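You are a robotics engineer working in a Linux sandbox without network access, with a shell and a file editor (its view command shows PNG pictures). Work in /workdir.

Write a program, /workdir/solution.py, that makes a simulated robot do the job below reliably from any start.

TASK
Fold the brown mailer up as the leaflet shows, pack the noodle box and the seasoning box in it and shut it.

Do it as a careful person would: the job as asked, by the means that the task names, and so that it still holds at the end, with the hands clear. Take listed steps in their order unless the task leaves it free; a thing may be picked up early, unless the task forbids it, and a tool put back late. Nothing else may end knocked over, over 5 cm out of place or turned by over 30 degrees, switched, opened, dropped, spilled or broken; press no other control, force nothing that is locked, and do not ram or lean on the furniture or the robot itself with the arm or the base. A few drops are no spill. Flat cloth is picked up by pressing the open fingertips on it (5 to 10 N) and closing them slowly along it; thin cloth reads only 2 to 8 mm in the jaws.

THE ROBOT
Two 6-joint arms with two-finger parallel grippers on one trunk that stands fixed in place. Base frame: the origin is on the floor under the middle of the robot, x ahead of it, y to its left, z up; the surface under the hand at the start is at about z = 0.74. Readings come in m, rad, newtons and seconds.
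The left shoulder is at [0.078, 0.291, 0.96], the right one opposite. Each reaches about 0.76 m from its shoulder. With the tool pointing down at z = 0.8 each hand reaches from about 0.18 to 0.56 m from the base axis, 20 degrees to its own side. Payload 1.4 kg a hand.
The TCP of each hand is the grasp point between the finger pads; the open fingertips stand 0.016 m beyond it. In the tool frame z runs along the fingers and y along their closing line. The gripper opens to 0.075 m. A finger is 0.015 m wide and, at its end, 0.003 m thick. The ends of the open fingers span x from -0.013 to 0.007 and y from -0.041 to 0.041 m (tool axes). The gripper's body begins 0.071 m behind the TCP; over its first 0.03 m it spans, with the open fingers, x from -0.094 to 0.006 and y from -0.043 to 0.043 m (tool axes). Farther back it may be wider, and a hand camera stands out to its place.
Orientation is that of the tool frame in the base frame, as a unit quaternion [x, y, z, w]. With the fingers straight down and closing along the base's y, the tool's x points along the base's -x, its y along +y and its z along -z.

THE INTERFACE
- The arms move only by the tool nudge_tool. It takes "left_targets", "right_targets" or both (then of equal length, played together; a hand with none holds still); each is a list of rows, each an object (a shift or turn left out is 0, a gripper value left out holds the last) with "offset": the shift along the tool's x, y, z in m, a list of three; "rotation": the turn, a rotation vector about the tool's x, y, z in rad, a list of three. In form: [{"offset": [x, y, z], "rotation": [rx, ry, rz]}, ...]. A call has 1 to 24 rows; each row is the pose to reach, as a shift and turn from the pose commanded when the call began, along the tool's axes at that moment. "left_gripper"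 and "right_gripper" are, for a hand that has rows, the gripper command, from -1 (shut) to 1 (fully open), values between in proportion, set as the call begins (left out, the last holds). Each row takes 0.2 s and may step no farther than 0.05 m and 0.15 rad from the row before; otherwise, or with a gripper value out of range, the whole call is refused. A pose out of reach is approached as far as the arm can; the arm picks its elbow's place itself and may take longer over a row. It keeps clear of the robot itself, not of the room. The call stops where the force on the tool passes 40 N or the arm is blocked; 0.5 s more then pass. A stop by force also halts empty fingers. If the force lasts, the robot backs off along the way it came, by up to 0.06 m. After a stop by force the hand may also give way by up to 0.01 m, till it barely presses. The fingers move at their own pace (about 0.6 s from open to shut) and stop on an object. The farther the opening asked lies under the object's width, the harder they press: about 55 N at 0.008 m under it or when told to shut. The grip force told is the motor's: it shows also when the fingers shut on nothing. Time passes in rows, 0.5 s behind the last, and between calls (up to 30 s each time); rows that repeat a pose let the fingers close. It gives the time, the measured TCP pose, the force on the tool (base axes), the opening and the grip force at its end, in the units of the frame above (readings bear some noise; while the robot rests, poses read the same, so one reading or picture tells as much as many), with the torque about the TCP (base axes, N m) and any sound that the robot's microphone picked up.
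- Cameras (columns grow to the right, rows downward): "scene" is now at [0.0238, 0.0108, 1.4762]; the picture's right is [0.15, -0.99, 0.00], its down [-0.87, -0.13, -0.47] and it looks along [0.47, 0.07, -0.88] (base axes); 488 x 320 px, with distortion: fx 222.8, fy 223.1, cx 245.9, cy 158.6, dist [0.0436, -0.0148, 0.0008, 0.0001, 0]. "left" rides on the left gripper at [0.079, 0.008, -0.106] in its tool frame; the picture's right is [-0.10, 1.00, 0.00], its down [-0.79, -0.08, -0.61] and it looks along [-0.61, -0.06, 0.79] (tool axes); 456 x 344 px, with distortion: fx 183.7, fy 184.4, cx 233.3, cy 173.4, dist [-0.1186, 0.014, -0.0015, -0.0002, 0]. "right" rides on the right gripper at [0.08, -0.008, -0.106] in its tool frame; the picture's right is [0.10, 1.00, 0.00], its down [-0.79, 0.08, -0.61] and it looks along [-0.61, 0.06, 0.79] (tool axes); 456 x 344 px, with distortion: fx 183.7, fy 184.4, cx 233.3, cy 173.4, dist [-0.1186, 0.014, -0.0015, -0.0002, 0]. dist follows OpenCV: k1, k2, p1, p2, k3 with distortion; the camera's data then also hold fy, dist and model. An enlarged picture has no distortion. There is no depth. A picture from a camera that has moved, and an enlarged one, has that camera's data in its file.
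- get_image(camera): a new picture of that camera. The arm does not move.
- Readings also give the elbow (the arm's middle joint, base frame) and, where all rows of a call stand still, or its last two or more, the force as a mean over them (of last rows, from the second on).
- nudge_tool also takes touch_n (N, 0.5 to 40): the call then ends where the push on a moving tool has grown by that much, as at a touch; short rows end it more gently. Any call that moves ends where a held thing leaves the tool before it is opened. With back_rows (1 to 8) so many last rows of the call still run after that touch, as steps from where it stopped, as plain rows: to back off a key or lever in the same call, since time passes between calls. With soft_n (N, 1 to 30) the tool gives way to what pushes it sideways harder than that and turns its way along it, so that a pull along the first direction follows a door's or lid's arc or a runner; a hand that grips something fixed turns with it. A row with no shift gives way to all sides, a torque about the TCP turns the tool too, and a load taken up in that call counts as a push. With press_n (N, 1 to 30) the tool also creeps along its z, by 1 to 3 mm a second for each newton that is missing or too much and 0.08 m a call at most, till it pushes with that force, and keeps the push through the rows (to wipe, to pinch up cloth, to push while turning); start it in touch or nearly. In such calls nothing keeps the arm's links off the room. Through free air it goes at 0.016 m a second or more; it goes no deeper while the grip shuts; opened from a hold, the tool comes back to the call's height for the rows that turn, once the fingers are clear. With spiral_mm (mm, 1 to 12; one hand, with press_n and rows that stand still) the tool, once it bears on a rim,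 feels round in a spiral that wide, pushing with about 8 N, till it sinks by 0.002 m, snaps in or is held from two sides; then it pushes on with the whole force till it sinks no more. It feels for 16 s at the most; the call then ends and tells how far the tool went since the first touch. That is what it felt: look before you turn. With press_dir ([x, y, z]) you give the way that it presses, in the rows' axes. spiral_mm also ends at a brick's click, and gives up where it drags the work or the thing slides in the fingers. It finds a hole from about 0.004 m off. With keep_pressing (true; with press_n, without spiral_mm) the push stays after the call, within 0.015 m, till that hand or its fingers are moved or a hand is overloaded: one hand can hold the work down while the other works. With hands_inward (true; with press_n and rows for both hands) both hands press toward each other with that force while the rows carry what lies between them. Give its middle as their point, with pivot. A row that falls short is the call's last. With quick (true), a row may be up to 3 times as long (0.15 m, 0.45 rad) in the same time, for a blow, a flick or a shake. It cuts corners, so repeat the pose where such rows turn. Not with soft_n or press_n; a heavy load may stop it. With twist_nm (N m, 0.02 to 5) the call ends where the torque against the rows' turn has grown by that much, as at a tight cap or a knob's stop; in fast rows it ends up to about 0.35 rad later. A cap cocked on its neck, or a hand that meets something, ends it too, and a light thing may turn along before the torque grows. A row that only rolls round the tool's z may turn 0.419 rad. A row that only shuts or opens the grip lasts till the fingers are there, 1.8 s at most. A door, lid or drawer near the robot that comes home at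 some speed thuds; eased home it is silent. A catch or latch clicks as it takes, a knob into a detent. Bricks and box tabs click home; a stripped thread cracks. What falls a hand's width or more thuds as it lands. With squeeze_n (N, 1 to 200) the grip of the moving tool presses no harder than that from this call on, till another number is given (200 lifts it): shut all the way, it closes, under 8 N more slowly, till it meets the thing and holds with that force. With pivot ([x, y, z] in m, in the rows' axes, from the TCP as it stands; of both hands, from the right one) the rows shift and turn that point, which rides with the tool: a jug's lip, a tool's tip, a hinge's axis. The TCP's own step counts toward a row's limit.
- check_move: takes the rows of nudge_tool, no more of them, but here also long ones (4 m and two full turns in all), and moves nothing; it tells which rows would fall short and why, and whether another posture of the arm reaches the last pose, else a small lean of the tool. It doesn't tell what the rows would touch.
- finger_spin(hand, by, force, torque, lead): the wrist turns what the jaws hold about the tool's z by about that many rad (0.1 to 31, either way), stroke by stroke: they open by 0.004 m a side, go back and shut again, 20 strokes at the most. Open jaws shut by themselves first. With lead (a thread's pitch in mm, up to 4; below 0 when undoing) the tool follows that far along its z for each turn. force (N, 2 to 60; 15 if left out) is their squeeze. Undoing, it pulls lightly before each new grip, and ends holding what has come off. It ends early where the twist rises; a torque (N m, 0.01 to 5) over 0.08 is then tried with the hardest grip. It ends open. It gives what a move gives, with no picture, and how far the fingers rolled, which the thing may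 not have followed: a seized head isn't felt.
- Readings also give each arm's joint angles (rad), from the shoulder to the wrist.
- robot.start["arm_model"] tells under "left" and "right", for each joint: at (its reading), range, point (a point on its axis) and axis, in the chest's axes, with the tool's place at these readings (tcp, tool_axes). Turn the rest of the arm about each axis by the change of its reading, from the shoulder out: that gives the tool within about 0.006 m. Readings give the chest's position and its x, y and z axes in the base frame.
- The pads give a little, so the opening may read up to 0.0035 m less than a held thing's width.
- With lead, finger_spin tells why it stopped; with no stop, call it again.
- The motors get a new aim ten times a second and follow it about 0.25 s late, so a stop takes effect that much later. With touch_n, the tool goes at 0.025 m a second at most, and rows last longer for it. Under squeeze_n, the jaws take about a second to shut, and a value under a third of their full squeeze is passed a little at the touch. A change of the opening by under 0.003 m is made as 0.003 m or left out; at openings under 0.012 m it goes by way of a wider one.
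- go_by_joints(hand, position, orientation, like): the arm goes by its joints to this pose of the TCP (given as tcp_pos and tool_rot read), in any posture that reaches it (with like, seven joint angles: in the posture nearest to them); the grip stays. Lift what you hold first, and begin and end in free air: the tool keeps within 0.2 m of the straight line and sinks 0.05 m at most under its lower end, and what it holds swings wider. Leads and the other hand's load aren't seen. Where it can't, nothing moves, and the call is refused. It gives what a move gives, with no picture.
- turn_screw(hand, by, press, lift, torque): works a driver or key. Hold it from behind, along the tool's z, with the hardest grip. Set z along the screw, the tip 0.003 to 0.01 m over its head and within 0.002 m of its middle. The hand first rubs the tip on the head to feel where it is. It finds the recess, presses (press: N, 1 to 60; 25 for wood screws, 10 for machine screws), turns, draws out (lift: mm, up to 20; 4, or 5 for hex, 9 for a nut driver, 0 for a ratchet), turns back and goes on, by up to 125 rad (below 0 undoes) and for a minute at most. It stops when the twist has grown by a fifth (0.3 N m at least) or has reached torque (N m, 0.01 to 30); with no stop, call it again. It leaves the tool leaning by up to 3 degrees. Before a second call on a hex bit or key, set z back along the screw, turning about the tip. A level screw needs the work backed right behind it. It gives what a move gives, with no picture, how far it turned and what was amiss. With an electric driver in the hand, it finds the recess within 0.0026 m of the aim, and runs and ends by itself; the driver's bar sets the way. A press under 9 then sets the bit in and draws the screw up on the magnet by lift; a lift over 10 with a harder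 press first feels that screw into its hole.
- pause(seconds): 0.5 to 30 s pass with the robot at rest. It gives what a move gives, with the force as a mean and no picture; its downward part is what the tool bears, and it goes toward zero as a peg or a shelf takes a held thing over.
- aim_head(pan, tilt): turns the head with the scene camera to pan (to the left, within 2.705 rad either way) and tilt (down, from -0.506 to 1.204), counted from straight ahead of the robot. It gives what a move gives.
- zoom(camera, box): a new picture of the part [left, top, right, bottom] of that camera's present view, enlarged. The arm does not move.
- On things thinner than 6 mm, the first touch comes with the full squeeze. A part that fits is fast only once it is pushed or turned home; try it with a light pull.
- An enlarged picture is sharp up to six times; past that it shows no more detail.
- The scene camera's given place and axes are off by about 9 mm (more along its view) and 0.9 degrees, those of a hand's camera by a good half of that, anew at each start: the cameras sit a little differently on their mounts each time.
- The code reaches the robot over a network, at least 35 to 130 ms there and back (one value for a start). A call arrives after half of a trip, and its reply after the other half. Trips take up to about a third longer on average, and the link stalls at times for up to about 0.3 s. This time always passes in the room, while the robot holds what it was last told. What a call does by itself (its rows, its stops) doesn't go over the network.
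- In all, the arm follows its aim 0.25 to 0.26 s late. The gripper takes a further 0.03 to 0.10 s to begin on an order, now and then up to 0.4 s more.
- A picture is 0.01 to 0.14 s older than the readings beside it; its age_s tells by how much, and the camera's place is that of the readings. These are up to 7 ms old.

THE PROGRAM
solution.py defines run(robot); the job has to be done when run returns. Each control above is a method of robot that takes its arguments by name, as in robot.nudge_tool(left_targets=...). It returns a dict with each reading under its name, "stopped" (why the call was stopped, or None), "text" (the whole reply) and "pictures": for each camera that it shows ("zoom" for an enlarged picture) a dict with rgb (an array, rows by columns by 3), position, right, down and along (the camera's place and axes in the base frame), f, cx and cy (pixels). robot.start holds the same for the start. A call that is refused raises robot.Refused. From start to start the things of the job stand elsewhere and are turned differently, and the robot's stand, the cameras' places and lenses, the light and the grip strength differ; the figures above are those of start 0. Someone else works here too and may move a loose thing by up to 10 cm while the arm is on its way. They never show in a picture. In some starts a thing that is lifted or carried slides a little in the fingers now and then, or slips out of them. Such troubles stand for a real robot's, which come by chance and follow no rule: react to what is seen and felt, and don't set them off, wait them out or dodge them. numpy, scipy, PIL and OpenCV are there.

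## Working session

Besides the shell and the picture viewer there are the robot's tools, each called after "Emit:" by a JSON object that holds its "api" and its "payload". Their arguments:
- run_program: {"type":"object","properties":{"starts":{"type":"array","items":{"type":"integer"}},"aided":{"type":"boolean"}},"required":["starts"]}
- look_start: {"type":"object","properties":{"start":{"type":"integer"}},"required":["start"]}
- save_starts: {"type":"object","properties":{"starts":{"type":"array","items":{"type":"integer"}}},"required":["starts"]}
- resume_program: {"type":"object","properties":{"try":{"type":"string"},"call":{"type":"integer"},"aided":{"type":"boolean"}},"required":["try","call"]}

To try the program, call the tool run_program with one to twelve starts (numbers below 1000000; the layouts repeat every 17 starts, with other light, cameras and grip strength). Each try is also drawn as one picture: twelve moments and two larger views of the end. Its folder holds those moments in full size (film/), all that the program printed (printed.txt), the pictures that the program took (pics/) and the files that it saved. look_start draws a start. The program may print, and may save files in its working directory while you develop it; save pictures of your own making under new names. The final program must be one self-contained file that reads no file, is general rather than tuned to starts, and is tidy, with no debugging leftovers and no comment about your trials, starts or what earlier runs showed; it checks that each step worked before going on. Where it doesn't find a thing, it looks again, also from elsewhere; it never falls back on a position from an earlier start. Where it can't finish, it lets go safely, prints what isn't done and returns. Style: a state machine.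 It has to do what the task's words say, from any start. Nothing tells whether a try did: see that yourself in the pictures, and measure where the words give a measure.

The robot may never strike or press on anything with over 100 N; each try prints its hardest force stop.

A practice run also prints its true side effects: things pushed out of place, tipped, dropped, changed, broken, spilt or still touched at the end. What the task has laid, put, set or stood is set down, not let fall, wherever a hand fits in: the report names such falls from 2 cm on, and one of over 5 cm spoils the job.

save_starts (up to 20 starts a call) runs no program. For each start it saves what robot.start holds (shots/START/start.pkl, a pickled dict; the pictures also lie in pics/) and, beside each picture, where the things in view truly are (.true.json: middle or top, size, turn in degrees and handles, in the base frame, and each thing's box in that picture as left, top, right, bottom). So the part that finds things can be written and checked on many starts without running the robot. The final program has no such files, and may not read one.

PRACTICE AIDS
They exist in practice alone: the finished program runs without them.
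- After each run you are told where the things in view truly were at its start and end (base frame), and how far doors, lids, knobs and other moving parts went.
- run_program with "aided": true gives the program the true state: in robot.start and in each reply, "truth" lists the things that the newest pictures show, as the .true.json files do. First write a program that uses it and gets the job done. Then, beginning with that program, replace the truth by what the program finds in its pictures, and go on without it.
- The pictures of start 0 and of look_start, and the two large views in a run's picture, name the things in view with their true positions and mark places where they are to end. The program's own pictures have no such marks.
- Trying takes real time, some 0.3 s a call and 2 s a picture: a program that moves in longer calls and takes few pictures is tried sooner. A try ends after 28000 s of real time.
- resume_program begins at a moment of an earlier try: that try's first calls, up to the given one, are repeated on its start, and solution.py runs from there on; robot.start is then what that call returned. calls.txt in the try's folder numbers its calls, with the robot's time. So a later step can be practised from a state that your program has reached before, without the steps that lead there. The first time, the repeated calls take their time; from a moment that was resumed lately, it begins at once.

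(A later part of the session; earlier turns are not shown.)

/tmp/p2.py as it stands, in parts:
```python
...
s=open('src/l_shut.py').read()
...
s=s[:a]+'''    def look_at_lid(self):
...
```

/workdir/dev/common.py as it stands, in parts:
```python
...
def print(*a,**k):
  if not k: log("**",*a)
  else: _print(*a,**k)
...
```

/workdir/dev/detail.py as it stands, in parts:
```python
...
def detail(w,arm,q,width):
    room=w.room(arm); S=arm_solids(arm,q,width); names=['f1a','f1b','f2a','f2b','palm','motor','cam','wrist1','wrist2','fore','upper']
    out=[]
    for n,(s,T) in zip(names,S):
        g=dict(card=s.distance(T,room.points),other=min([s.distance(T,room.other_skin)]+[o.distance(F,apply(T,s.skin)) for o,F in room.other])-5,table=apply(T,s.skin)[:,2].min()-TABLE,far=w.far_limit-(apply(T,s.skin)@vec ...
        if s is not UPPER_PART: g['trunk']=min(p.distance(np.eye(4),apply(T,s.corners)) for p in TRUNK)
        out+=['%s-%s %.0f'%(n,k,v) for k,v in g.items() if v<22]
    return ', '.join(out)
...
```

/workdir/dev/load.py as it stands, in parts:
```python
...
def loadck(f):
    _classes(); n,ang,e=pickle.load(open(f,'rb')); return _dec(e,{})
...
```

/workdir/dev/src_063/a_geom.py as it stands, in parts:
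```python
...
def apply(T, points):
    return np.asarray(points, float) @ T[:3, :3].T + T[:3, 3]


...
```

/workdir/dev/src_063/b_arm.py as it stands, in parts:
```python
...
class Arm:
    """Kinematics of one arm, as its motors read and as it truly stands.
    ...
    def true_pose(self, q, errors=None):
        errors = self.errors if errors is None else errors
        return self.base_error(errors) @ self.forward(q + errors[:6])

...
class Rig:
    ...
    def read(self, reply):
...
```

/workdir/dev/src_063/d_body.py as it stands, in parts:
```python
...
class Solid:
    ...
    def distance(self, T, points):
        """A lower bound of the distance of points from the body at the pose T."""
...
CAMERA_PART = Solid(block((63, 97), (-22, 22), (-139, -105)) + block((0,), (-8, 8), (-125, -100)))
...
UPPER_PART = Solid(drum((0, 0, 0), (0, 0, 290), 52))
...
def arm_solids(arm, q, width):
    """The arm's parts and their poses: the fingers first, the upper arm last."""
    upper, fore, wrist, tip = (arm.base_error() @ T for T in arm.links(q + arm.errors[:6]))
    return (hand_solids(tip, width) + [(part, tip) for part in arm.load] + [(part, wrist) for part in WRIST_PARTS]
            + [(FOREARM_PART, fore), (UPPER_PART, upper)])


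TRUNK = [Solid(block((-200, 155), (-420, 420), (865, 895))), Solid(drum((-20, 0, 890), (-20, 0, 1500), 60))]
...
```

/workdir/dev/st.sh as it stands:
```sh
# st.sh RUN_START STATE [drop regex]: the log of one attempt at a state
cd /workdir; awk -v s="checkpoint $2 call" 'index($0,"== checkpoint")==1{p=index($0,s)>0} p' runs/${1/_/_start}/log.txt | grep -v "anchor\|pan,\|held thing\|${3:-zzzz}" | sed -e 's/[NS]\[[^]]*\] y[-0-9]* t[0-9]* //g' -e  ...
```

```bash
cd /workdir && for s in 142 149 150; do echo "## $s"; grep -n -B4 -A3 "meet the robot" runs/063_start$s/log.txt | cut -c1-330; done
```

```text
## 142
31-lag [-43. -10.] [ 22. -13.] [-10.  -6. -10.] [  6.  -6. -10.]
32-lag [-28.   1.] [ 8. -0.] [-10.  -5. -14.] [  5.  -5. -11.]
33-lag [-24.   3.] [3. 3.] [-12.  -6. -11.] [  6.  -5. -10.]
34-lag [-18.   5.] [0. 5.] [-13.  -5. -13.] [  6.  -4. -11.]
35:   !! #94 left hand out of reach, approached as far as the arm can: row 2 (row 2: the arm would meet the robot's body; short by 0.009 m and 0.0 rad)
36-short [('left', array([ 30.9,  21.9, 136.2,  11.1,  97.7,   4. ]), [[31.0, 24.0, 136.0, 20.0, 91.0, 6.0], [31.0, 23.0, 137.0, 19.0, 91.0, 7.0], [31.0, 22.0, 139.0, 18.0, 91.0, 7.0], [31.0, 22.0, 139.0, 18.0, 91.0, 7.0], [31.0, 22.0, 139.0, 18.0, 91.0, 7.0]]), ('right', array([33. , 46.2, 93.6, 46.6, 87.5,  1.9]), [[32.0, 46.0
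37-** Trouble in 'slide the blank': an arm falls short of its way
38-   look#99 0.92 n120 off[1. 8.] 0.6 
## 149
21-lag [-54.   1.] [17. -5.] [-11.  -3.  -9.] [ 4. -3. -7.]
22-lag [-44.   4.] [ 4. -1.] [-12.  -3. -11.] [ 4. -3. -9.]
23-lag [-38.   5.] [0. 1.] [-14.  -2.  -6.] [ 4. -3. -8.]
24-lag [-31.   6.] [-2.  1.] [-15.  -0.  -7.] [ 4. -3. -9.]
25:   !! #85 left hand out of reach, approached as far as the arm can: row 1 (row 1: the arm would meet the robot's body; short by 0.008 m and 0.0 rad)
26-short [('left', array([ 27.7,  19.6, 138.7,   4.9,  95.6,   3.1]), [[28.0, 20.0, 140.0, 15.0, 91.0, 4.0], [28.0, 19.0, 142.0, 14.0, 91.0, 4.0], [28.0, 18.0, 144.0, 14.0, 91.0, 5.0], [28.0, 18.0, 144.0, 14.0, 91.0, 5.0], [28.0, 18.0, 144.0, 14.0, 91.0, 5.0]])]
27-** Trouble in 'slide the blank': an arm falls short of its way
28-   look#90 0.91 n122 off[-4.  1.] 0.1 
--
40-lag [-22.  -2.] [ 3. -3.] [ -5.  -2. -13.] [  1.  -1. -11.]
41-lag [-23.  -2.] [ 3. -4.] [ -8.  -4. -12.] [  2.  -2. -10.]
42-lag [-24.  -1.] [ 3. -4.] [-12.  -5. -11.] [  2.  -4. -10.]
43-lag [-19.   1.] [ 3. -2.] [-14.  -6.  -8.] [ 3. -4. -9.]
44:   !! #106 left hand out of reach, approached as far as the arm can: row 1 (row 1: the arm would meet the robot's body; short by 0.008 m and 0.0 rad)
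45-short [('left', array([ 30.1,  20.5, 137.4,   8.7,  98.6,   3.7]), [[31.0, 21.0, 138.0, 16.0, 91.0, 7.0], [31.0, 20.0, 140.0, 15.0, 91.0, 8.0], [32.0, 19.0, 141.0, 15.0, 91.0, 9.0], [32.0, 19.0, 141.0, 15.0, 91.0, 9.0], [32.0, 19.0, 141.0, 15.0, 91.0, 9.0]])]
46-** Trouble in 'slide the blank': an arm falls short of its way
47-   look#111 0.88 n106 off[-4.  1.] -0.2 
## 150
28-drag [  0.   0. -10.] [ -0.   0. -10.]
29-lag [17. -2.] [-37.   6.] [ 3.  0. -3.] [-11.   4. -10.]
30-lag [-3.  3.] [-22.  -1.] [ 2.  1. -5.] [-10.   4. -12.]
31-lag [-2.  3.] [-9. -6.] [ 2.  1. -6.] [-10.   3. -13.]
32:   !! #80 right hand out of reach, approached as far as the arm can: row 2 (row 2: the arm would meet the robot's body; short by 0.006 m and 0.0 rad)
33-short [('right', array([ 51.6,  29.6, 121.8,  18.4,  95. ,   4.6]), [[52.0, 31.0, 122.0, 22.0, 88.0, 7.0], [52.0, 30.0, 123.0, 21.0, 88.0, 7.0], [52.0, 29.0, 124.0, 21.0, 88.0, 8.0], [52.0, 29.0, 124.0, 21.0, 88.0, 8.0], [52.0, 29.0, 124.0, 21.0, 88.0, 8.0]])]
34-** Trouble in 'slide the blank': an arm falls short of its way
35-   look#85 0.12 n21 off[41. 45.] 30.4 
```

```bash
cd /workdir && cat > /tmp/t1.py <<'E'
__name__='x'
exec(open('/workdir/dev/detail.py').read())
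for st,side,rows in ((142,'left',[[31,24,136,20,91,6],[31,23,137,19,91,7],[31,22,139,18,91,7]]),(149,'left',[[28,20,140,15,91,4],[28,19,142,14,91,4],[31,21,138,16,91,7],[31,20,140,15,91,8]]),(150,'right',[[52,31,122,22,88,7],[52,30,123,21,88,7],[52,29,124,21,88,8]])):
    w=loadck('/workdir/runs/063_start%d/ck_slide_blank.pkl'%st); arm=getattr(w,side)
    for r in rows:
        q=np.radians(r); S=arm_solids(arm,q,0); D=dict(S)
        A=Arm(side); S0=arm_solids(A,q,0); D0=dict(S0)
        tr=lambda S:min(p.distance(np.eye(4),np.vstack([apply(T,s.skin) for s,T in S if s is not UPPER_PART])) for p in TRUNK)
        print(st,arm.true_pose(q)[:3,3].round(),A.true_pose(q)[:3,3].round(),'folded %.0f'%UPPER_PART.distance(D[UPPER_PART], apply(D[CAMERA_PART], CAMERA_PART.skin)),'trunk %.0f nominal %.0f'%(tr(S),tr(S0)))
E
python3 /tmp/t1.py; for s in 139 142; do grep -B5 -A6 "passed its limit" runs/063_start$s/log.txt | cut -c1-200; done
```

```text
142 [249. 192. 734.] [251. 184. 735.] folded 67 trunk -2 nominal -2
142 [249. 191. 735.] [251. 183. 736.] folded 69 trunk -5 nominal -5
142 [242. 195. 734.] [244. 187. 736.] folded 69 trunk -7 nominal -7
149 [256. 203. 736.] [262. 193. 739.] folded 68 trunk 2 nominal -2
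149 [249. 207. 735.] [255. 196. 738.] folded 68 trunk -5 nominal -3
149 [257. 188. 736.] [262. 176. 740.] folded 67 trunk 3 nominal -2
149 [250. 191. 736.] [255. 179. 739.] folded 67 trunk -5 nominal -4
150 [237. -86. 730.] [235. -57. 736.] folded 65 trunk 0 nominal -3
150 [238. -85. 732.] [235. -56. 738.] folded 67 trunk -1 nominal -4
150 [235. -88. 734.] [232. -59. 741.] folded 65 trunk -5 nominal -6
#327 659s hold l [-23.6  28.    3.3] P[ -1.  -1. -12.] w0 M[398, -9, 741] y-5.0 t0 F=31 Lbe=-17 Rbe=-17
   look#328 0.94 n150 off[-7. -2.] -0.1 Rbe=-22/-17
#330 664s beside 19.8 r [ -27.3 -135.7   17.4] P[ 1. -0.  2.] w0 M[398, -9, 741] y-5.0 t0 F=31 Lbe=-17 Rbe=-17
#331 665s under r [ -26.4 -103.7   20.6] P[ 2.  1. -1.] w0 M[398, -9, 741] y-5.0 t0 F=32 Lbe=-17 Rbe=-17
#339 676s bend front 155 short 2.3 r [-27.4 -23.   24.6] P[  1.  16. -12.] w0 M[398, -9, 741] y-5.0 t0 F=146 Lbe=-17 Lfe=-26 Rbe=-17 Rfe=-26
   !! #340 stopped in row 2 (left hand): the force on the tool passed its limit at 40 N (the readings are from after the stop); the commanded pose is now the measured one
#341 677s bend front 155 short 0.3 r [-27.7 -18.4  24.5] P[  1.   8. -11.] w0 M[398, -5, 741] y-5.0 t0 B=86 F=146 Lbe=-17 Lfe=-25 Rbe=-17 Rfe=-25
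#342 703s held r [-27.2 -17.4  23.7] P[  1.   6. -10.] w0 M[398, -4, 741] y-5.0 t0 B=86 F=147 Lbe=-17 Lfe=-29 Rbe=-17 Rfe=-29
#346 709s let go l [-42.1  18.   49.3] P[-2.  0.  7.] w0 M[398, -4, 741] y-5.0 t0 B=86 Lbe=-17 Lfe=-14 Rfe=-14 T=23
anchor left [-0.2 -0.6 -0.3 -0.1 -1.2 -1.1]
       left [ 0.1 -0.4  0.  -0.1 -0.5 -0.5] stops so far: 1, the hardest at 40 N
anchor right [ 0.   1.1  0.2  0.3  0.2 -0.8]
   look#230 0.91 n135 off[2. 7.] 0.7 F=16/19 Rbe=-22/-16
#231 437s hold l [-29.   27.6   3.2] P[  1.   0. -16.] w0 M[400, -8, 741] y-2.0 t0 F=19 Lbe=-16 Rbe=-16
   look#232 0.91 n149 off[2. 8.] 0.6 F=15/19 Rbe=-22/-16
#234 442s beside 12.0 r [ -25.3 -140.3   11.3] P[ 1.  6. -2.] w0 M[400, -8, 741] y-2.0 t0 F=19 Lbe=-16 Rbe=-16
#235 444s under r [ -25.1 -108.5    7.7] P[ 2.  5. -2.] w0 M[400, -8, 741] y-2.0 t0 F=20 Lbe=-16 Rbe=-16
   !! #243 stopped in row 2 (left hand): the force on the tool passed its limit at 40 N (the readings are from after the stop); the commanded pose is now the measured one
#244 455s bend front 155 short 2.5 r [-26.3 -18.3  27. ] P[  0.   7. -12.] w0 M[401, -2, 741] y-2.0 t0 B=86 F=144 Lbe=-16 Lfe=-22 Rbe=-16 Rfe=-22
#245 456s bend front 155 short 0.8 r [-26.  -17.1  25.7] P[  1.   8. -11.] w0 M[401, -2, 741] y-2.0 t0 B=86 F=146 Lbe=-16 Lfe=-27 Rbe=-16 Rfe=-27
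#246 482s held r [-26.2 -16.7  25.4] P[  1.   7. -11.] w0 M[401, -1, 741] y-2.0 t0 B=86 F=147 Lbe=-16 Lfe=-28 Rbe=-16 Rfe=-28
#250 488s let go l [-45.2  18.3  50.7] P[-2.  1.  6.] w0 M[401, -1, 741] y-2.0 t0 B=86 Lbe=-16 Lfe=-13 Rfe=-13 T=24
anchor left [-0.  -1.2  0.2 -0.3 -0.9 -0.7]
       left [ 0.1 -0.2  0.1 -0.3 -0.5 -0.4] stops so far: 1, the hardest at 40 N
```

```bash
cd /workdir && bash dev/st.sh 063_139 make_room | cut -c1-200; bash dev/st.sh 063_139 lift_edges | cut -c1-170
```

```text
== checkpoint make_room call 43 t 68 M[329, -82] y-34 
 look#44 0.96 n222 off[-6 -0] -0.5 
box by hand [-0.6 0.7] -0.12646380304084914
box by hand [10.3 -5.4] 0.33443954577657564
** Trouble in 'make room': the seasoning box is not in the fingers
 look#66 0.95 n221 off[-6 -0] -0.5 
 look#68 0.94 n220 off[-6 -0] -0.5 
== checkpoint lift_edges call 185 t 305 M[397, -8] y-4 
 look#186 0.95 n253 off[-6 -1] -0.8 
 look#190 0.96 n173 off[-7 -1] -0.9 
#191 hold r [-1.8 195.3 3.3] P[-1 1 -24] w0 M[397, -8] y-4 
 look#192 0.96 n161 off[-7 -1] -0.9 
#195 edge l [1.2 277.8 -0.4] P[0 -15 -6] w31 M[397, -8] y-4 
#196 peeled l [1.5 255.5 45.4] P[0 -13 -3] w31 M[397, -8] y-4 T=53
#199 let go r [1.1 163.5 46.1] P[-1 -3 2] w0 M[397, -8] y-4
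 look#203 0.94 n251 off[-6 -1] -0.9 T=19/23
 look#204 0.94 n250 off[-6 -1] -0.8 
 look#205 0.94 n251 off[-6 -1] -0.8 
 look#208 0.96 n222 off[-7 -1] -0.8 
#209 hold l [28.5 -1.2 4 ] P[0 -2 -24] w0 M[397, -8] y-4 
 look#210 0.93 n199 off[-7 -2] -0.8 
#212 edge r [31.5 -105.8 -0 ] P[0 16 -6] w31 M[397, -8] y-4 
#213 peeled r [41 -38.8 55.4] P[-1 -0 -2] w30 M[397, -8] y-4 
#216 let go l [35.1 29.5 45 ] P[-2 3 3] w0 M[397, -8] y-4 
 look#219 0.94 n252 off[-6 -2] -0.8 F=0/0
 look#220 0.93 n248 off[-6 -2] -0.8 
 look#222 0.95 n221 off[-7 -2] -0.8 
#223 hold l [26.3 -1.2 4.1] P[1 -1 -23] w0 M[397, -8] y-4 
 look#224 0.93 n198 off[-6 -2] -0.8 
#226 edge r [31.5 -106 -0.4] P[0 18 -4] w31 M[397, -8] y-4 
#227 peeled r [41.9 -33.7 55.9] P[-1 0 -3] w30 M[397, -8] y-4 
#230 let go l [36.1 28.5 44.9] P[-1 4 4] w0 M[397, -8] y-4 
 look#233 0.94 n251 off[-6 -2] -0.8 F=0/0
 look#234 0.95 n254 off[-6 -1] -0.8 
 look#236 0.96 n221 off[-6 -2] -0.8 
#237 hold l [28 -0.8 4 ] P[-0 -2 -24] w0 M[397, -8] y-4 
 look#238 0.93 n200 off[-6 -2] -0.8 
#240 edge r [43.1 -43.7 13.8] P[0 0 2] w30 M[397, -8] y-4 
#241 peeled r [43.8 -27.3 56.8] P[-1 1 -4] w30 M[397, -8] y-4 
#244 let go l [36.7 33.2 44.3] P[-2 -1 -0] w0 M[397, -8] y-4 
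 look#247 0.95 n253 off[-6 -2] -0.8 F=0/0
** Trouble in 'lift the edges': the front edge does not come up
 look#248 0.94 n250 off[-6 -2] -0.8 F=0/0 T=19/23
 look#249 0.95 n253 off[-6 -2] -0.8 F=0/0 T=19/23
```

```bash
cd /workdir && sed -n 325,343p runs/063_start139/calls.txt | cut -c1-260; grep -h '!F' runs/063_start*/log.txt | cut -c1-100 | head -20; grep -h "bend front" runs/063_start*/log.txt | cut -c1-190
```

```text
325 656.1 s nudge_tool
326 656.2 s zoom
327 658.7 s nudge_tool
328 658.8 s zoom
329 662.6 s nudge_tool
330 663.8 s nudge_tool
331 665.4 s nudge_tool
332 668.6 s nudge_tool
333 669.6 s nudge_tool
334 670.6 s nudge_tool
335 671.6 s nudge_tool
336 672.6 s nudge_tool
337 673.5 s nudge_tool
338 674.5 s nudge_tool
339 675.5 s nudge_tool
340 676.6 s nudge_tool
341 677.4 s nudge_tool
342 703.0 s pause
343 705.2 s nudge_tool
#221 416s bend front 155 short 2.8 r [-26.2 -21.8  25.7] P[  1.  13. -12.] w0 M[404, -12, 741] y-3.0 t0 F=147 Lbe=-20 Lfe=-27 Rbe=-20 Rfe=-27
#222 417s bend front 155 short 1.8 r [-26.1 -21.   25. ] P[  0.  15. -14.] w0 M[404, -12, 741] y-3.0 t0 F=148 Lbe=-20 Lfe=-31 Rbe=-20 Rfe=-31
#260 499s bend front 155 short 2.0 l [ 27.5 -21.   25.2] P[  0.  11. -13.] w0 M[373, -8, 741] y-174.0 t0 F=147 Lbe=-21 Lfe=-28 Rbe=-21 Rfe=-28
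#261 500s bend front 155 short 0.8 l [ 27.6 -20.   24.3] P[ -0.  12. -13.] w0 M[373, -8, 741] y-174.0 t0 F=148 Lbe=-21 Lfe=-32 Rbe=-21 Rfe=-32
#240 454s bend front 155 short 2.5 r [-26.1 -20.8  25.8] P[  1.  11. -12.] w0 M[410, 3, 741] y-2.0 t0 B=85 F=145 Lbe=-13 Lfe=-23 Rbe=-13 Rfe=-23
#241 456s bend front 155 short 1.0 r [-26.4 -20.2  24.5] P[  1.  12. -12.] w0 M[410, 3, 741] y-2.0 t0 B=85 F=147 Lbe=-13 Lfe=-28 Rbe=-13 Rfe=-28
#339 676s bend front 155 short 2.3 r [-27.4 -23.   24.6] P[  1.  16. -12.] w0 M[398, -9, 741] y-5.0 t0 F=146 Lbe=-17 Lfe=-26 Rbe=-17 Rfe=-26
#341 677s bend front 155 short 0.3 r [-27.7 -18.4  24.5] P[  1.   8. -11.] w0 M[398, -5, 741] y-5.0 t0 B=86 F=146 Lbe=-17 Lfe=-25 Rbe=-17 Rfe=-25
#223 442s bend front 155 short 2.7 r [-27.3 -22.3  25.3] P[  1.  14. -13.] w0 M[403, 4, 741] y-3.0 t0 F=146 Lbe=-18 Lfe=-26 Rbe=-18 Rfe=-26
#244 455s bend front 155 short 2.5 r [-26.3 -18.3  27. ] P[  0.   7. -12.] w0 M[401, -2, 741] y-2.0 t0 B=86 F=144 Lbe=-16 Lfe=-22 Rbe=-16 Rfe=-22
#245 456s bend front 155 short 0.8 r [-26.  -17.1  25.7] P[  1.   8. -11.] w0 M[401, -2, 741] y-2.0 t0 B=86 F=146 Lbe=-16 Lfe=-27 Rbe=-16 Rfe=-27
#237 468s bend front 155 short 3.0 r [-28.  -21.4  26.1] P[  0.  11. -12.] w0 M[398, -1, 741] y-2.0 t0 F=147 Lbe=-16 Lfe=-28 Rbe=-16 Rfe=-28
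#238 469s bend front 155 short 1.8 r [-27.9 -20.4  25.3] P[  0.  13. -14.] w0 M[398, 0, 741] y-2.0 t0 F=148 Lbe=-16 Lfe=-32 Rbe=-16 Rfe=-32
#239 470s bend front 155 short -0.0 r [-27.8 -19.1  23.8] P[ -0.  12. -14.] w0 M[398, 0, 741] y-2.0 t0 F=151 Lbe=-16 Lfe=-41 Rbe=-16 Rfe=-41
#223 439s bend front 155 short 3.7 l [ 25.8 -21.   27. ] P[  0.  11. -12.] w0 M[413, -1, 741] y179.0 t0 F=145 Lbe=-21 Lfe=-22 Rbe=-21 Rfe=-22
#224 440s bend front 155 short 1.4 l [ 26.1 -19.1  25.4] P[ -0.  12. -13.] w0 M[413, -1, 741] y179.0 t0 F=148 Lbe=-21 Lfe=-28 Rbe=-21 Rfe=-28
#225 442s bend front 155 short 0.8 l [ 25.9 -18.3  25.1] P[ -0.  12. -13.] w0 M[413, -2, 741] y179.0 t0 F=148 Lbe=-21 Lfe=-32 Rbe=-21 Rfe=-32
#269 528s bend front 155 short 1.9 l [ 27.2 -20.4  25.3] P[ -1.  13. -13.] w0 M[393, -14, 741] y-175.0 t0 B=87 F=145 Lbe=-14 Lfe=-23 Rbe=-14 Rfe=-23
#270 529s bend front 155 short 1.3 l [ 27.3 -19.5  25.1] P[ -1.  13. -13.] w0 M[393, -14, 741] y-175.0 t0 B=87 F=146 Lbe=-14 Lfe=-27 Rbe=-14 Rfe=-27
#271 530s bend front 155 short 0.7 l [ 27.1 -18.6  24.9] P[ -1.  13. -13.] w0 M[393, -15, 741] y-175.0 t0 B=87 F=147 Lbe=-14 Lfe=-28 Rbe=-14 Rfe=-28
#238 462s bend front 155 short 2.4 r [-27.  -20.2  26. ] P[  1.  11. -12.] w0 M[400, -14, 741] y-4.0 t0 B=87 F=146 Lbe=-14 Lfe=-26 Rbe=-14 Rfe=-26
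#239 463s bend front 155 short 1.1 r [-27.  -18.3  25.4] P[  1.   9. -11.] w0 M[400, -13, 741] y-4.0 t0 B=86 F=148 Lbe=-14 Lfe=-28 Rbe=-14 Rfe=-28
#240 464s bend front 155 short -0.0 r [-27.2 -17.3  24.6] P[  0.   8. -12.] w0 M[400, -13, 741] y-4.0 t0 B=86 F=149 Lbe=-14 Lfe=-34 Rbe=-14 Rfe=-34
#232 444s bend front 155 short 2.6 r [-27.2 -20.7  26. ] P[  1.  11. -12.] w0 M[390, 18, 741] y5.0 t0 B=87 F=147 Lbe=-16 Lfe=-28 Rbe=-16 Rfe=-28
#233 445s bend front 155 short 1.2 r [-27.5 -19.3  25.1] P[  1.  10. -12.] w0 M[389, 19, 741] y5.0 t0 B=87 F=148 Lbe=-16 Lfe=-30 Rbe=-16 Rfe=-30
#234 446s bend front 155 short 0.2 r [-27.8 -17.9  24.6] P[  1.   9. -12.] w0 M[389, 19, 741] y5.0 t0 B=87 F=149 Lbe=-16 Lfe=-36 Rbe=-16 Rfe=-36
#225 439s bend front 155 short 1.4 l [ 27.6 -20.4  24.8] P[  0.   9. -12.] w0 M[385, 7, 741] y-175.0 t0 F=147 Lbe=-16 Lfe=-28 Rbe=-16 Rfe=-28
#226 440s bend front 155 short 0.9 l [ 27.8 -19.6  24.6] P[ -0.   9. -12.] w0 M[385, 7, 741] y-175.0 t0 F=148 Lbe=-16 Lfe=-30 Rbe=-16 Rfe=-30
```

```bash
cd /workdir && bash dev/st.sh 063_139 lift_edges1 | grep -v look | cut -c1-170; for f in runs/06[23]_start*/log.txt; do echo "$(echo $f | cut -c6-17) $(grep -E ' (edge|peeled) [lr] ' $f | sed -E 's/.* (edge|peeled) ([lr]) \[ *([-0-9.]+) +([-0-9.]+) +([-0-9.]+) *\] P\[ *([-0-9]+)\. +([-0-9]+)\. +([-0-9]+)\. *\].* t[0-9.]+ ?(.*)/\1 \2 \4 \5 P\7,\8 \9/' | sed 's/edge/|/; s/peeled [lr]/>/' | tr '\n' ' ')"; done | cut -c1-330
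```

```text
== checkpoint lift_edges1 call 249 t 456 M[397, -8] y-4 
#254 hold l [25.5 -0.3 4.2] P[1 -2 -23] w0 M[397, -8] y-4 
#257 edge r [32 -105.9 -0.1] P[0 15 -2] w31 M[397, -8] y-4 
#258 peeled r [40 -40.8 55.4] P[-1 1 -4] w30 M[397, -8] y-4 
#261 let go l [32.1 31.1 45.7] P[-2 3 3] w0 M[397, -8] y-4 
#268 hold l [28.1 -1.4 3.8] P[0 -1 -23] w0 M[397, -8] y-4 
#271 edge r [30 -106.2 0.3] P[0 18 -3] w31 M[397, -8] y-4 
#272 peeled r [42.5 -33.6 55.2] P[-1 -0 -2] w30 M[397, -8] y-4 F=11
#275 let go l [35 30.9 47.4] P[-1 1 1] w0 M[397, -8] y-4 F=11
#282 hold l [29 1.4 3.8] P[-1 -3 -25] w0 M[397, -8] y-4 F=11
#285 edge r [26.9 -106.3 0.7] P[1 21 -4] w31 M[397, -8] y-4 F=4
#286 peeled r [32.8 -48.8 52.4] P[1 7 -3] w30 M[397, -8] y-4 F=84
#289 let go l [35.3 31 43.3] P[-2 5 4] w0 M[397, -8] y-4 F=41
062_start103 | r 278.7 -0. P-15,-4  > 256. 45.7 P-13,-3 T=53 | l -106.7 -1.1 P15,-2  > -39.5 54.8 P0,-3 F=14 | l -106.6 1.3 P18,-4 F=5 > -64.5 55.3 P10,-6 F=71 
062_start106 | r 278.3 0.5 P-15,-5  > 255.4 46.7 P-12,-3 T=54 | l -103.8 0.5 P14,-1  > -81.1 49.1 P12,1 F=51 
062_start111 | r 277.2 0.8 P-15,-6  > 257.1 44.1 P-13,-3 T=50 | l -105.1 -0.2 P15,-1  > -40.4 54.3 P-0,-0 F=13 | l -105.4 1.7 P18,-4 F=5 > -67. 54.2 P10,-5 F=68 
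062_start112 | l 278.3 -0.6 P-15,-3  > 255.4 45.1 P-13,-2 T=54 | r -105.6 -0. P15,-5  > -77.9 52.3 P12,-5 F=56 
062_start118 | l 278.6 0. P-15,-5  > 255.5 45.7 P-12,-4 T=54 | r -105. 0.6 P15,-3  > -40.1 53.7 P0,-2 F=13 | r -105.8 0.6 P18,-3 F=2 > -69.1 53.6 P12,-5 F=66 
062_start121 | l 276.9 -1.4 P-14,-2  > 254.2 45.6 P-12,-2 T=55 | r -106.6 -0. P15,-1  > -38.8 53.9 P-1,0 F=4 | r -105.3 1.5 P18,-4 F=4 > -63.9 55.2 P9,-3 F=70 
062_start122 
062_start124 | l 277.6 -0.8 P-15,-3  > 253.9 45.6 P-12,-1 T=55 | r -107. -0.9 P15,-3  > -79.5 51.3 P12,-4 F=56 
062_start130 | r 277.8 -0.1 P-15,-5  > 257.2 43.7 P-13,-1 T=51 | l -105.8 0. P15,-4  > -77.4 53.3 P12,-7 F=57 
062_start131 | r 278.3 -0.2 P-15,-3  > 255.3 45. P-13,-0 T=53 | l -105.8 0.4 P15,-4  > -77. 53.7 P12,-7 F=58 
062_start133 | l 278.9 -0.1 P-15,-5  > 256.6 44.6 P-13,-1 T=53 | r -106.1 -0.2 P15,-1  > -78.1 52.3 P11,-2 F=56 
062_start134 | r 279.8 0.1 P-15,-5  > 259.8 43.3 P-14,-0 T=50 | l -105.7 -0.9 P15,-4  > -76.1 53. P12,-6 F=58 
063_start136 | l 277.5 0.7 P-15,-5  > 258.5 42.8 P-13,1 T=49 | r -105.4 0.2 P15,-4  > -77.2 52.5 P12,-6 F=57 
063_start137 | r 279.3 0.1 P-15,-4  > 256.4 45.6 P-13,-2 T=53 | l -106.4 0.6 P15,-2  > -78.7 53.1 P12,-4 F=57 
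063_start138 | l 278. -1.6 P-15,-3  > 254.5 45.1 P-12,-2 T=55 | r -105.8 -0.5 P15,-2  > -76.4 52.7 P11,-5 F=59 
063_start139 | l 277.8 -0.4 P-15,-6  > 255.5 45.4 P-13,-3 T=53 | r -105.8 -0. P16,-6  > -38.8 55.4 P-0,-2  | r -106. -0.4 P18,-4  > -33.7 55.9 P0,-3  | r -43.7 13.8 P0,2  > -27.3 56.8 P1,-4  | r -105.9 -0.1 P15,-2  > -40.8 55.4 P1,-4  | r -106.2 0.3 P18,-3  > -33.6 55.2 P-0,-2 F=11 | r -106.3 0.7 P21,-4 F=4 > -48.8 52.4 P7,-3 F=
063_start141 | l 277.5 -0.4 P-15,-3  > 254.4 45.7 P-12,-1 T=55 | r -106.4 -0.4 P15,-5  > -39.1 55.4 P-0,-2 F=12 | r -106.4 0.6 P18,-3 F=4 > -64.9 55. P10,-6 F=71 
063_start142 | l 278. -0.3 P-15,-4  > 253.8 46.3 P-12,-2 T=55 | r -106.7 -0.2 P15,-3  > -80.3 51.2 P12,-4 F=56 
063_start143 | l 277.9 -0.9 P-15,-4  > 255.8 44.8 P-12,-1 T=53 | r -106.4 0. P15,-4  > -76.5 53.2 P11,-6 F=58 
063_start144 | r 278.5 0.1 P-15,-5  > 256.6 44.8 P-13,-1 T=53 | l -105. 0. P15,-3  > -79.7 50.9 P12,-4 F=54 
063_start148 | r 278.3 -0.1 P-15,-4  > 256.4 45.4 P-13,-2 T=53 | l -106.2 0.1 P15,-3  > -79.4 51.5 P12,-4 F=55 
063_start149 | l 277.5 -0.3 P-15,-4  > 254. 46.2 P-12,-2 T=55 | r -105.4 -0.2 P15,-2  > -77.6 52.5 P11,-3 F=57 
063_start150 | l 278.6 -0.3 P-15,-7  > 254.2 46. P-12,-4 T=55 | r -106.4 0.7 P15,-3  > -80.2 52.3 P12,-5 F=55 
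063_start151 | r 278.8 0.4 P-15,-5  > 257.3 44.7 P-13,-2 T=52 | l -106.2 -1.1 P15,-3  > -80.3 51.1 P12,-4 F=55 
```

```bash
cd /workdir && grep -h -A1 "left the tool" runs/0[56][0-9]_start*/log.txt | cut -c1-200 | head -30; echo; grep -H -E "Trouble in '(make room|pack)" runs/059_start*/log.txt runs/06*_start*/log.txt | cut -c6-140; echo; grep -h -E "^#.* down [lr] |^packed" runs/063_start*/log.txt | sed -E 's/ M\[[^N]*N/ N/' | cut -c1-150 | head -50
```

```text
   !! #393 stopped in row 5 (right hand): the held thing left the tool; the commanded pose is now the measured one
#394 906s close 33 r [ 82.4 -13.5  33. ] P[-5.  2. -4.] w34 M[375, -10, 742] y-84.0 t0 B=88 F=91 Lbe=90 Li=88 Lo=90 Lt=91 Rbe=94 Rfe=96 Ri=42 Ro=90 Rt=99
   !! #395 stopped in row 3 (right hand): the held thing left the tool; the commanded pose is now the measured one
#396 908s close 29 r [ 84.8 -10.3  27.2] P[-5.  6. -9.] w28 M[376, -10, 742] y-84.0 t0 B=88 F=91 Lbe=90 Li=88 Lo=90 Lt=91 Rbe=93 Rfe=94 Ri=55 Ro=90 Rt=99
--
   !! #584 stopped in row 11 (right hand): the held thing left the tool; the commanded pose is now the measured one
#585 1271s off r [-36.1 -80.9 110.7] P[ 2. -4.  3.] w68 M[358, -12, 741] y-79.0 t0 N[370, -14, 754] y-80 t0 S[371, -12, 774] y-79 t0 Lw=94 Lid=49 Rw=92 T=65
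--
   !! #378 stopped in row 3 (right hand): the held thing left the tool; the commanded pose is now the measured one
#379 811s close 41 r [ 84.4 -12.3  40.3] P[-4.  0. -4.] w41 M[383, 3, 741] y-88.0 t0 B=84 Lfe=95 Rfe=98 Ri=28
   !! #380 stopped in row 3 (right hand): the held thing left the tool; the commanded pose is now the measured one
#381 814s close 37 r [ 82.3 -12.9  36.7] P[-2. -1. -1.] w36 M[383, 3, 742] y-88.0 t0 B=85 Lfe=95 Rfe=97 Ri=39 Rt=94
   !! #382 stopped in row 3 (right hand): the held thing left the tool; the commanded pose is now the measured one
#383 816s close 33 r [ 81.3 -14.7  33.1] P[-4.  3. -4.] w33 M[383, 3, 742] y-88.0 t1 B=86 Lfe=95 Rfe=96 Ri=45 Rt=98
   !! #384 stopped in row 3 (right hand): the held thing left the tool; the commanded pose is now the measured one
#385 818s close 29 r [ 82.8 -11.6  27.1] P[-5.  4. -3.] w29 M[383, 3, 741] y-88.0 t0 B=86 Lfe=95 Rfe=94 Ri=54 Rt=99
--
   !! #440 stopped in row 3 (left hand): the held thing left the tool; the commanded pose is now the measured one
#441 929s close 41 l [-84.7 -14.2  41.6] P[ 6.  3. -7.] w42 M[380, 3, 741] y-88.0 t0 Lfe=94 Li=13 Lt=99
   !! #442 stopped in row 3 (left hand): the held thing left the tool; the commanded pose is now the measured one
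#443 932s close 37 l [-83.5 -13.4  37.9] P[ 1. -2.  1.] w36 M[380, 3, 742] y-88.0 t0 Lfe=93 Li=31 Lt=99
   !! #444 stopped in row 2 (left hand): the held thing left the tool; the commanded pose is now the measured one
#445 935s close 33 l [-83.1 -14.   33.9] P[ 4.  3. -3.] w33 M[380, 3, 742] y-88.0 t0 Lfe=93 Li=41 Lt=99
--
   !! #387 stopped in row 4 (right hand): the held thing left the tool; the commanded pose is now the measured one
#388 803s close 37 r [ 81.9 -13.6  37.6] P[-3.  1. -3.] w37 M[391, 0, 741] y-90.0 t0 Lfe=96 Rbe=95 Rfe=96 Ri=29 Rt=99
   !! #389 stopped in row 5 (right hand): the held thing left the tool; the commanded pose is now the measured one
#390 806s close 33 r [ 82.1 -14.5  33.8] P[ -6.   6. -10.] w33 M[391, 0, 741] y-90.0 t0 Lfe=96 Rbe=95 Rfe=96 Ri=40 Rt=99
   !! #391 stopped in row 3 (right hand): the held thing left the tool; the commanded pose is now the measured one
#392 809s close 29 r [ 85.  -11.4  27.8] P[-6.  6. -7.] w27 M[391, 0, 742] y-90.0 t0 Lfe=96 Rbe=94 Rfe=94 Ri=56 Rt=99

062_start118/log.txt:** Trouble in 'make room': the noodle box is no longer where it was
062_start122/log.txt:** Trouble in 'make room': there is no room to set the seasoning box aside
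062_start122/log.txt:** Trouble in 'make room': there is no room to set the seasoning box aside
062_start122/log.txt:** Trouble in 'make room': there is no room to set the seasoning box aside
062_start124/log.txt:** Trouble in 'pack the seasoning box': the mailer is no longer where it was
063_start136/log.txt:** Trouble in 'make room': the noodle box is no longer where it was
063_start139/log.txt:** Trouble in 'make room': the seasoning box is not in the fingers
063_start151/log.txt:** Trouble in 'pack the noodle box': a move was cut short: stopped in row 7 (left hand): the held thing left the t

#475 963s down l [-1.5 10.5 13.4] P[-0.  2. -4.] w54 N[392, -6, 760] y-91 t13 
packed [-2.2 10.7  3. ] 88.5281833478826 N[393, -7, 754] y-92 t0 
#496 993s down r [-1.5  8.7 35.8] P[-0.  1. -1.] w47 N[393, -7, 754] y-92 t0 S[389, -9, 779] y-92 t14 
packed [ 0.5  9.3 25. ] 88.73215424590245 N[393, -7, 754] y-92 t0 S[391, -10, 774] y-92 t0 
#508 1040s down l [ 0.3 11.1 14.3] P[ 0.  1. -2.] w54 N[372, 1, 760] y-89 t14 
packed [0.6 9.7 3. ] 91.55802811181405 N[373, 1, 754] y-89 t0 
#532 1076s down r [ 1.3  7.  37.5] P[ 0.  3. -8.] w47 N[373, 1, 754] y-89 t0 S[368, -1, 779] y91 t14 
packed [ 2.1  6.7 25. ] 91.62195369253533 N[373, 1, 754] y-89 t0 S[370, -1, 774] y91 t0 
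#495 1001s down l [-1.7 10.8 15.8] P[ 1.  2. -5.] w54 N[401, 7, 760] y91 t14 Lt=87
packed [-1.1 11.8  3. ] 90.54954612055168 N[402, 7, 754] y90 t0 
#519 1036s down r [-0.9  9.6 35.3] P[-0.  2. -4.] w47 N[402, 7, 754] y90 t0 S[399, 5, 779] y-90 t13 Li=93 Lt=87
packed [ 0.6 11.1 25. ] 90.71828988029452 N[402, 7, 754] y90 t0 S[401, 5, 774] y-89 t0 
#590 1219s down l [-2.2 11.3 13.9] P[-0.  1. -2.] w54 N[385, -3, 760] y-91 t14 
packed [-2.2 10.5  3. ] 88.3687516088413 N[386, -4, 754] y-91 t0 
#613 1253s down r [-1.4  9.  34.5] P[-0.  2. -3.] w47 N[386, -4, 754] y-91 t0 S[382, -5, 779] y88 t14 
packed [-0.4  9.1 25. ] 87.813635743673 N[386, -4, 754] y-91 t0 S[384, -5, 774] y88 t0 
#473 988s down l [-0.2 11.5 13.3] P[-0.  3. -5.] w54 N[401, 5, 760] y-91 t13 
packed [ 0.7 11.5  3. ] 88.76943610115144 N[401, 5, 754] y-91 t0 
#496 1021s down r [ 0.8 10.1 35.1] P[-0.  1. -3.] w47 N[401, 5, 754] y-91 t0 S[399, 3, 779] y-91 t14 
packed [ 2.4 11.3 25. ] 89.13358182360282 N[401, 5, 754] y-91 t0 S[400, 3, 774] y-91 t0 
#498 992s down l [-1.  10.5 15. ] P[ 0.  3. -6.] w54 N[383, -6, 760] y-92 t14 
packed [-1.3 10.7  3. ] 87.92472431239614 N[384, -6, 754] y-93 t0 
#521 1025s down r [-1.   9.5 35.5] P[-0.  2. -3.] w47 N[384, -6, 754] y-93 t0 S[381, -6, 779] y-93 t14 
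packed [-0.4  9.7 25. ] 88.15489664640603 N[384, -6, 754] y-93 t0 S[383, -7, 774] y-93 t0 
#490 1023s down l [-0.4 10.9 13.8] P[ 0.  2. -5.] w54 N[391, 4, 760] y-91 t14 Rt=87
packed [-0.  10.5  3. ] 88.17457012095186 N[393, 4, 754] y-92 t0 
#512 1057s down r [-1.   9.2 34.6] P[ 0.  1. -3.] w47 N[393, 4, 754] y-92 t0 S[389, 3, 781] y-91 t14 Rt=87
packed [ 0.7  8.4 25. ] 87.92176062685868 N[393, 4, 754] y-92 t0 S[390, 3, 774] y-92 t0 
#477 1005s down l [ 0.4 10.4 13.6] P[ 0.  2. -4.] w54 N[390, 0, 760] y-89 t14 Lt=87
packed [ 1.1 10.1  3. ] 90.11891350016091 N[392, 0, 754] y-90 t0 
#500 1041s down r [ 2.6  8.2 35.6] P[ 0.  2. -3.] w47 N[392, 0, 754] y-90 t0 S[388, -3, 779] y91 t14 Lt=87
packed [ 4.3  8.  25. ] 90.41437802598549 N[392, 0, 754] y-90 t0 S[389, -3, 774] y91 t0 
#532 1107s down l [ 0.3 10.6 14.2] P[ 0.  3. -4.] w54 N[419, -5, 760] y89 t13 
packed [ 1.4 10.4  3. ] 89.8839949970855 N[420, -5, 754] y90 t0 
#554 1140s down r [-0.3  9.8 34.3] P[ 0.  2. -4.] w47 N[420, -5, 754] y90 t0 S[417, -5, 779] y89 t13 
packed [ 1.8  9.7 25. ] 89.3501571294541 N[420, -5, 754] y90 t0 S[418, -5, 774] y89 t0 
#489 1023s down l [ 0.3 11.3 15.1] P[ 0.  3. -7.] w54 N[389, -3, 760] y-92 t15 Rt=87
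packed [ 1.  11.7  3. ] 88.18671428420599 N[390, -3, 754] y-92 t0 
#511 1057s down r [ 1.5 11.  35.3] P[ 0.  2. -5.] w47 N[390, -3, 754] y-92 t0 S[387, -5, 779] y-92 t14 Rt=87
packed [ 3.4 10.4 25. ] 88.48299371983211 N[390, -3, 754] y-92 t0 S[388, -5, 774] y-92 t0 
#481 992s down l [-0.8 11.4 12.7] P[-0.  2. -2.] w54 N[393, 2, 760] y91 t14 Rt=87
packed [-1.5 10.9  3. ] 89.30662048312222 N[394, 1, 754] y91 t0 
#504 1026s down r [-2.   9.5 32.6] P[-0.  1. -1.] w47 N[394, 1, 754] y91 t0 S[392, 0, 780] y-90 t14 Rt=87
packed [-0.5 10.4 25. ] 89.12967721892784 N[394, 1, 754] y91 t0 S[393, 0, 774] y-90 t0 
packed None None M[367, -5, 741] y-90.0 t0 
#498 1017s down l [-1.4 11.  15.7] P[ 0.  2. -5.] w54 N[376, -4, 760] y90 t14 
packed [-0.7 10.7  3. ] 90.34356686265698 N[377, -5, 754] y90 t0 
#519 1049s down r [ 1.   8.3 35.9] P[-1.  2. -3.] w47 N[377, -5, 754] y90 t0 S[372, -7, 779] y-90 t14 
packed [ 1.6  7.8 25. ] 90.56182944020749 N[377, -5, 754] y90 t0 S[374, -7, 774] y-90 t0 
```

```bash
cd /workdir && sed -n 54,72p runs/063_start139/calls.txt | tr '\n' ';'; ls runs/063_start139/pics | awk -F_ '$1>=54 && $1<=76' | grep png | tr '\n' ' '
```

```text
54 83.9 s nudge_tool;55 84.9 s nudge_tool;56 87.4 s nudge_tool;57 87.5 s zoom;58 87.6 s zoom;59 90.4 s nudge_tool;60 90.5 s get_image;61 91.3 s nudge_tool;62 92.7 s nudge_tool;63 96.5 s nudge_tool;64 97.3 s nudge_tool;65 99.0 s nudge_tool;66 99.1 s zoom;67 101.7 s nudge_tool;68 101.8 s zoom;69 101.9 s zoom;70 102.2 s zoom;71 102.3 s zoom;72 105.1 s nudge_tool;054_zoom.png 056_left.png 069_zoom.png 070_zoom.png 072_right.png 
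```

```bash
cd /workdir && cat dev/ov.sh; grep -A14 "checkpoint pack_noodle_box call" runs/063_start151/log.txt | cut -c1-220; ls runs/063_start139/pics | grep png | awk -F_ '$1+0>=56 && $1+0<=84' | tr '\n' ' '; python3 - <<'E'
import json,glob
for f in sorted(glob.glob('/workdir/runs/063_start139/pics/0[4-9]*.true.json')):
    for t in json.load(open(f))['things']:
        if t['name']=='seasoning box': print(f[-24:],t['centre'],t['yaw'],t['tilt'])
E
```

```text
# ov.sh RUN : troubles and ends of all starts of a run
cd /workdir; for d in runs/$1_start*; do echo "#### ${d##*start}"; grep -E '^(\*\*|   !!|   !F|== end)' $d/log.txt | grep -v 'held thing\|click' | sed -e 's/(the readings.*//' -e "s/^\*\* Trouble in //" -e 's/a move was cut short: //' -e 's/^\(\*\* Not done: [^,]*\),.*/\1/' -e 's/out of reach, approached as far as the arm can: //' | cut -c1-170; done
== checkpoint pack_noodle_box call 460 t 967 M[367, -5, 741] y-90.0 t0 
   look#461 0.83 n257 off[11.  3.] 0.6 
box by hand [1.2 2.7] -0.41316350784103406
   !! #470 heard: thud | stopped in row 7 (left hand): the held thing left the tool; the commanded pose is now the measured one
** Trouble in 'pack the noodle box': a move was cut short: stopped in row 7 (left hand): the held thing left the tool; the commanded pose is now the measured one
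   look#475 0.82 n254 off[11.  3.] 0.6 
anchor left [-0.1 -0.3  0.3  0.7  0.1  0.9]
       left [ 0.  -0.1 -0.1  0.7 -0.   0.7] head pan, tilt: [0.0, 1.098]
anchor right [-0.  -0.1  0.1 -0.  -0.  -0. ]
       right [-0.  -0.1  0.1 -0.  -0.  -0. ] head pan, tilt: [0.0, 1.098]
   look#479 0.84 n258 off[11.  3.] 0.6 
== checkpoint pack_noodle_box1 call 479 t 992 M[367, -5, 741] y-90.0 t0 
   look#480 0.84 n258 off[11.  3.] 0.6 
packed None None M[367, -5, 741] y-90.0 t0 
box by hand [1.9 1.7] -0.3257176719672543
056_left.png 069_zoom.png 070_zoom.png 072_right.png 080_zoom.png 082_zoom.png 083_zoom.png 084_zoom.png 
```

```bash
cd /workdir && sed -n 462,484p runs/063_start151/calls.txt | tr '\n' ';'; ls runs/063_start151/pics | grep png | tail -75 | head -30 | tr '\n' ' '; ls runs/063_start151/pics | tail -3; python3 - <<'E'
import json,glob
for s in (151,139):
  print(s)
  last=None
  for f in sorted(glob.glob(f'/workdir/runs/063_start{s}/pics/*.json')):
    d=json.load(open(f))
    if 'things' in d:
      for t in d['things']:
        if t['name']==('noodle box' if s==151 else 'seasoning box') and t['centre']!=last: print(f[-24:],t['centre'],t['yaw'],t['tilt']); last=t['centre']
E
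```

```text
462 968.3 s zoom;463 971.1 s nudge_tool;464 971.2 s get_image;465 972.1 s nudge_tool;466 973.5 s nudge_tool;467 975.7 s nudge_tool;468 976.6 s nudge_tool;469 977.4 s nudge_tool;470 981.2 s nudge_tool;471 983.2 s nudge_tool;472 984.9 s nudge_tool;473 986.5 s nudge_tool;474 987.6 s nudge_tool;475 987.7 s zoom;476 990.3 s nudge_tool;477 991.2 s go_by_joints;478 992.0 s go_by_joints;479 992.2 s zoom;480 992.4 s zoom;481 992.7 s zoom;482 992.9 s zoom;483 993.0 s zoom;484 996.6 s nudge_tool;196_zoom.png 198_zoom.png 209_zoom.png 210_zoom.png 211_zoom.png 214_zoom.png 216_zoom.png 225_zoom.png 243_zoom.png 244_zoom.png 248_zoom.png 250_zoom.png 273_zoom.png 274_zoom.png 277_zoom.png 281_zoom.png 287_zoom.png 289_zoom.png 294_zoom.png 309_zoom.png 323_zoom.png 327_zoom.png 334_zoom.png 336_zoom.png 340_zoom.png 355_zoom.png 368_zoom.png 373_zoom.png 379_zoom.png 381_zoom.png 676_zoom.png
719_right.json
719_right.png
151
139
```

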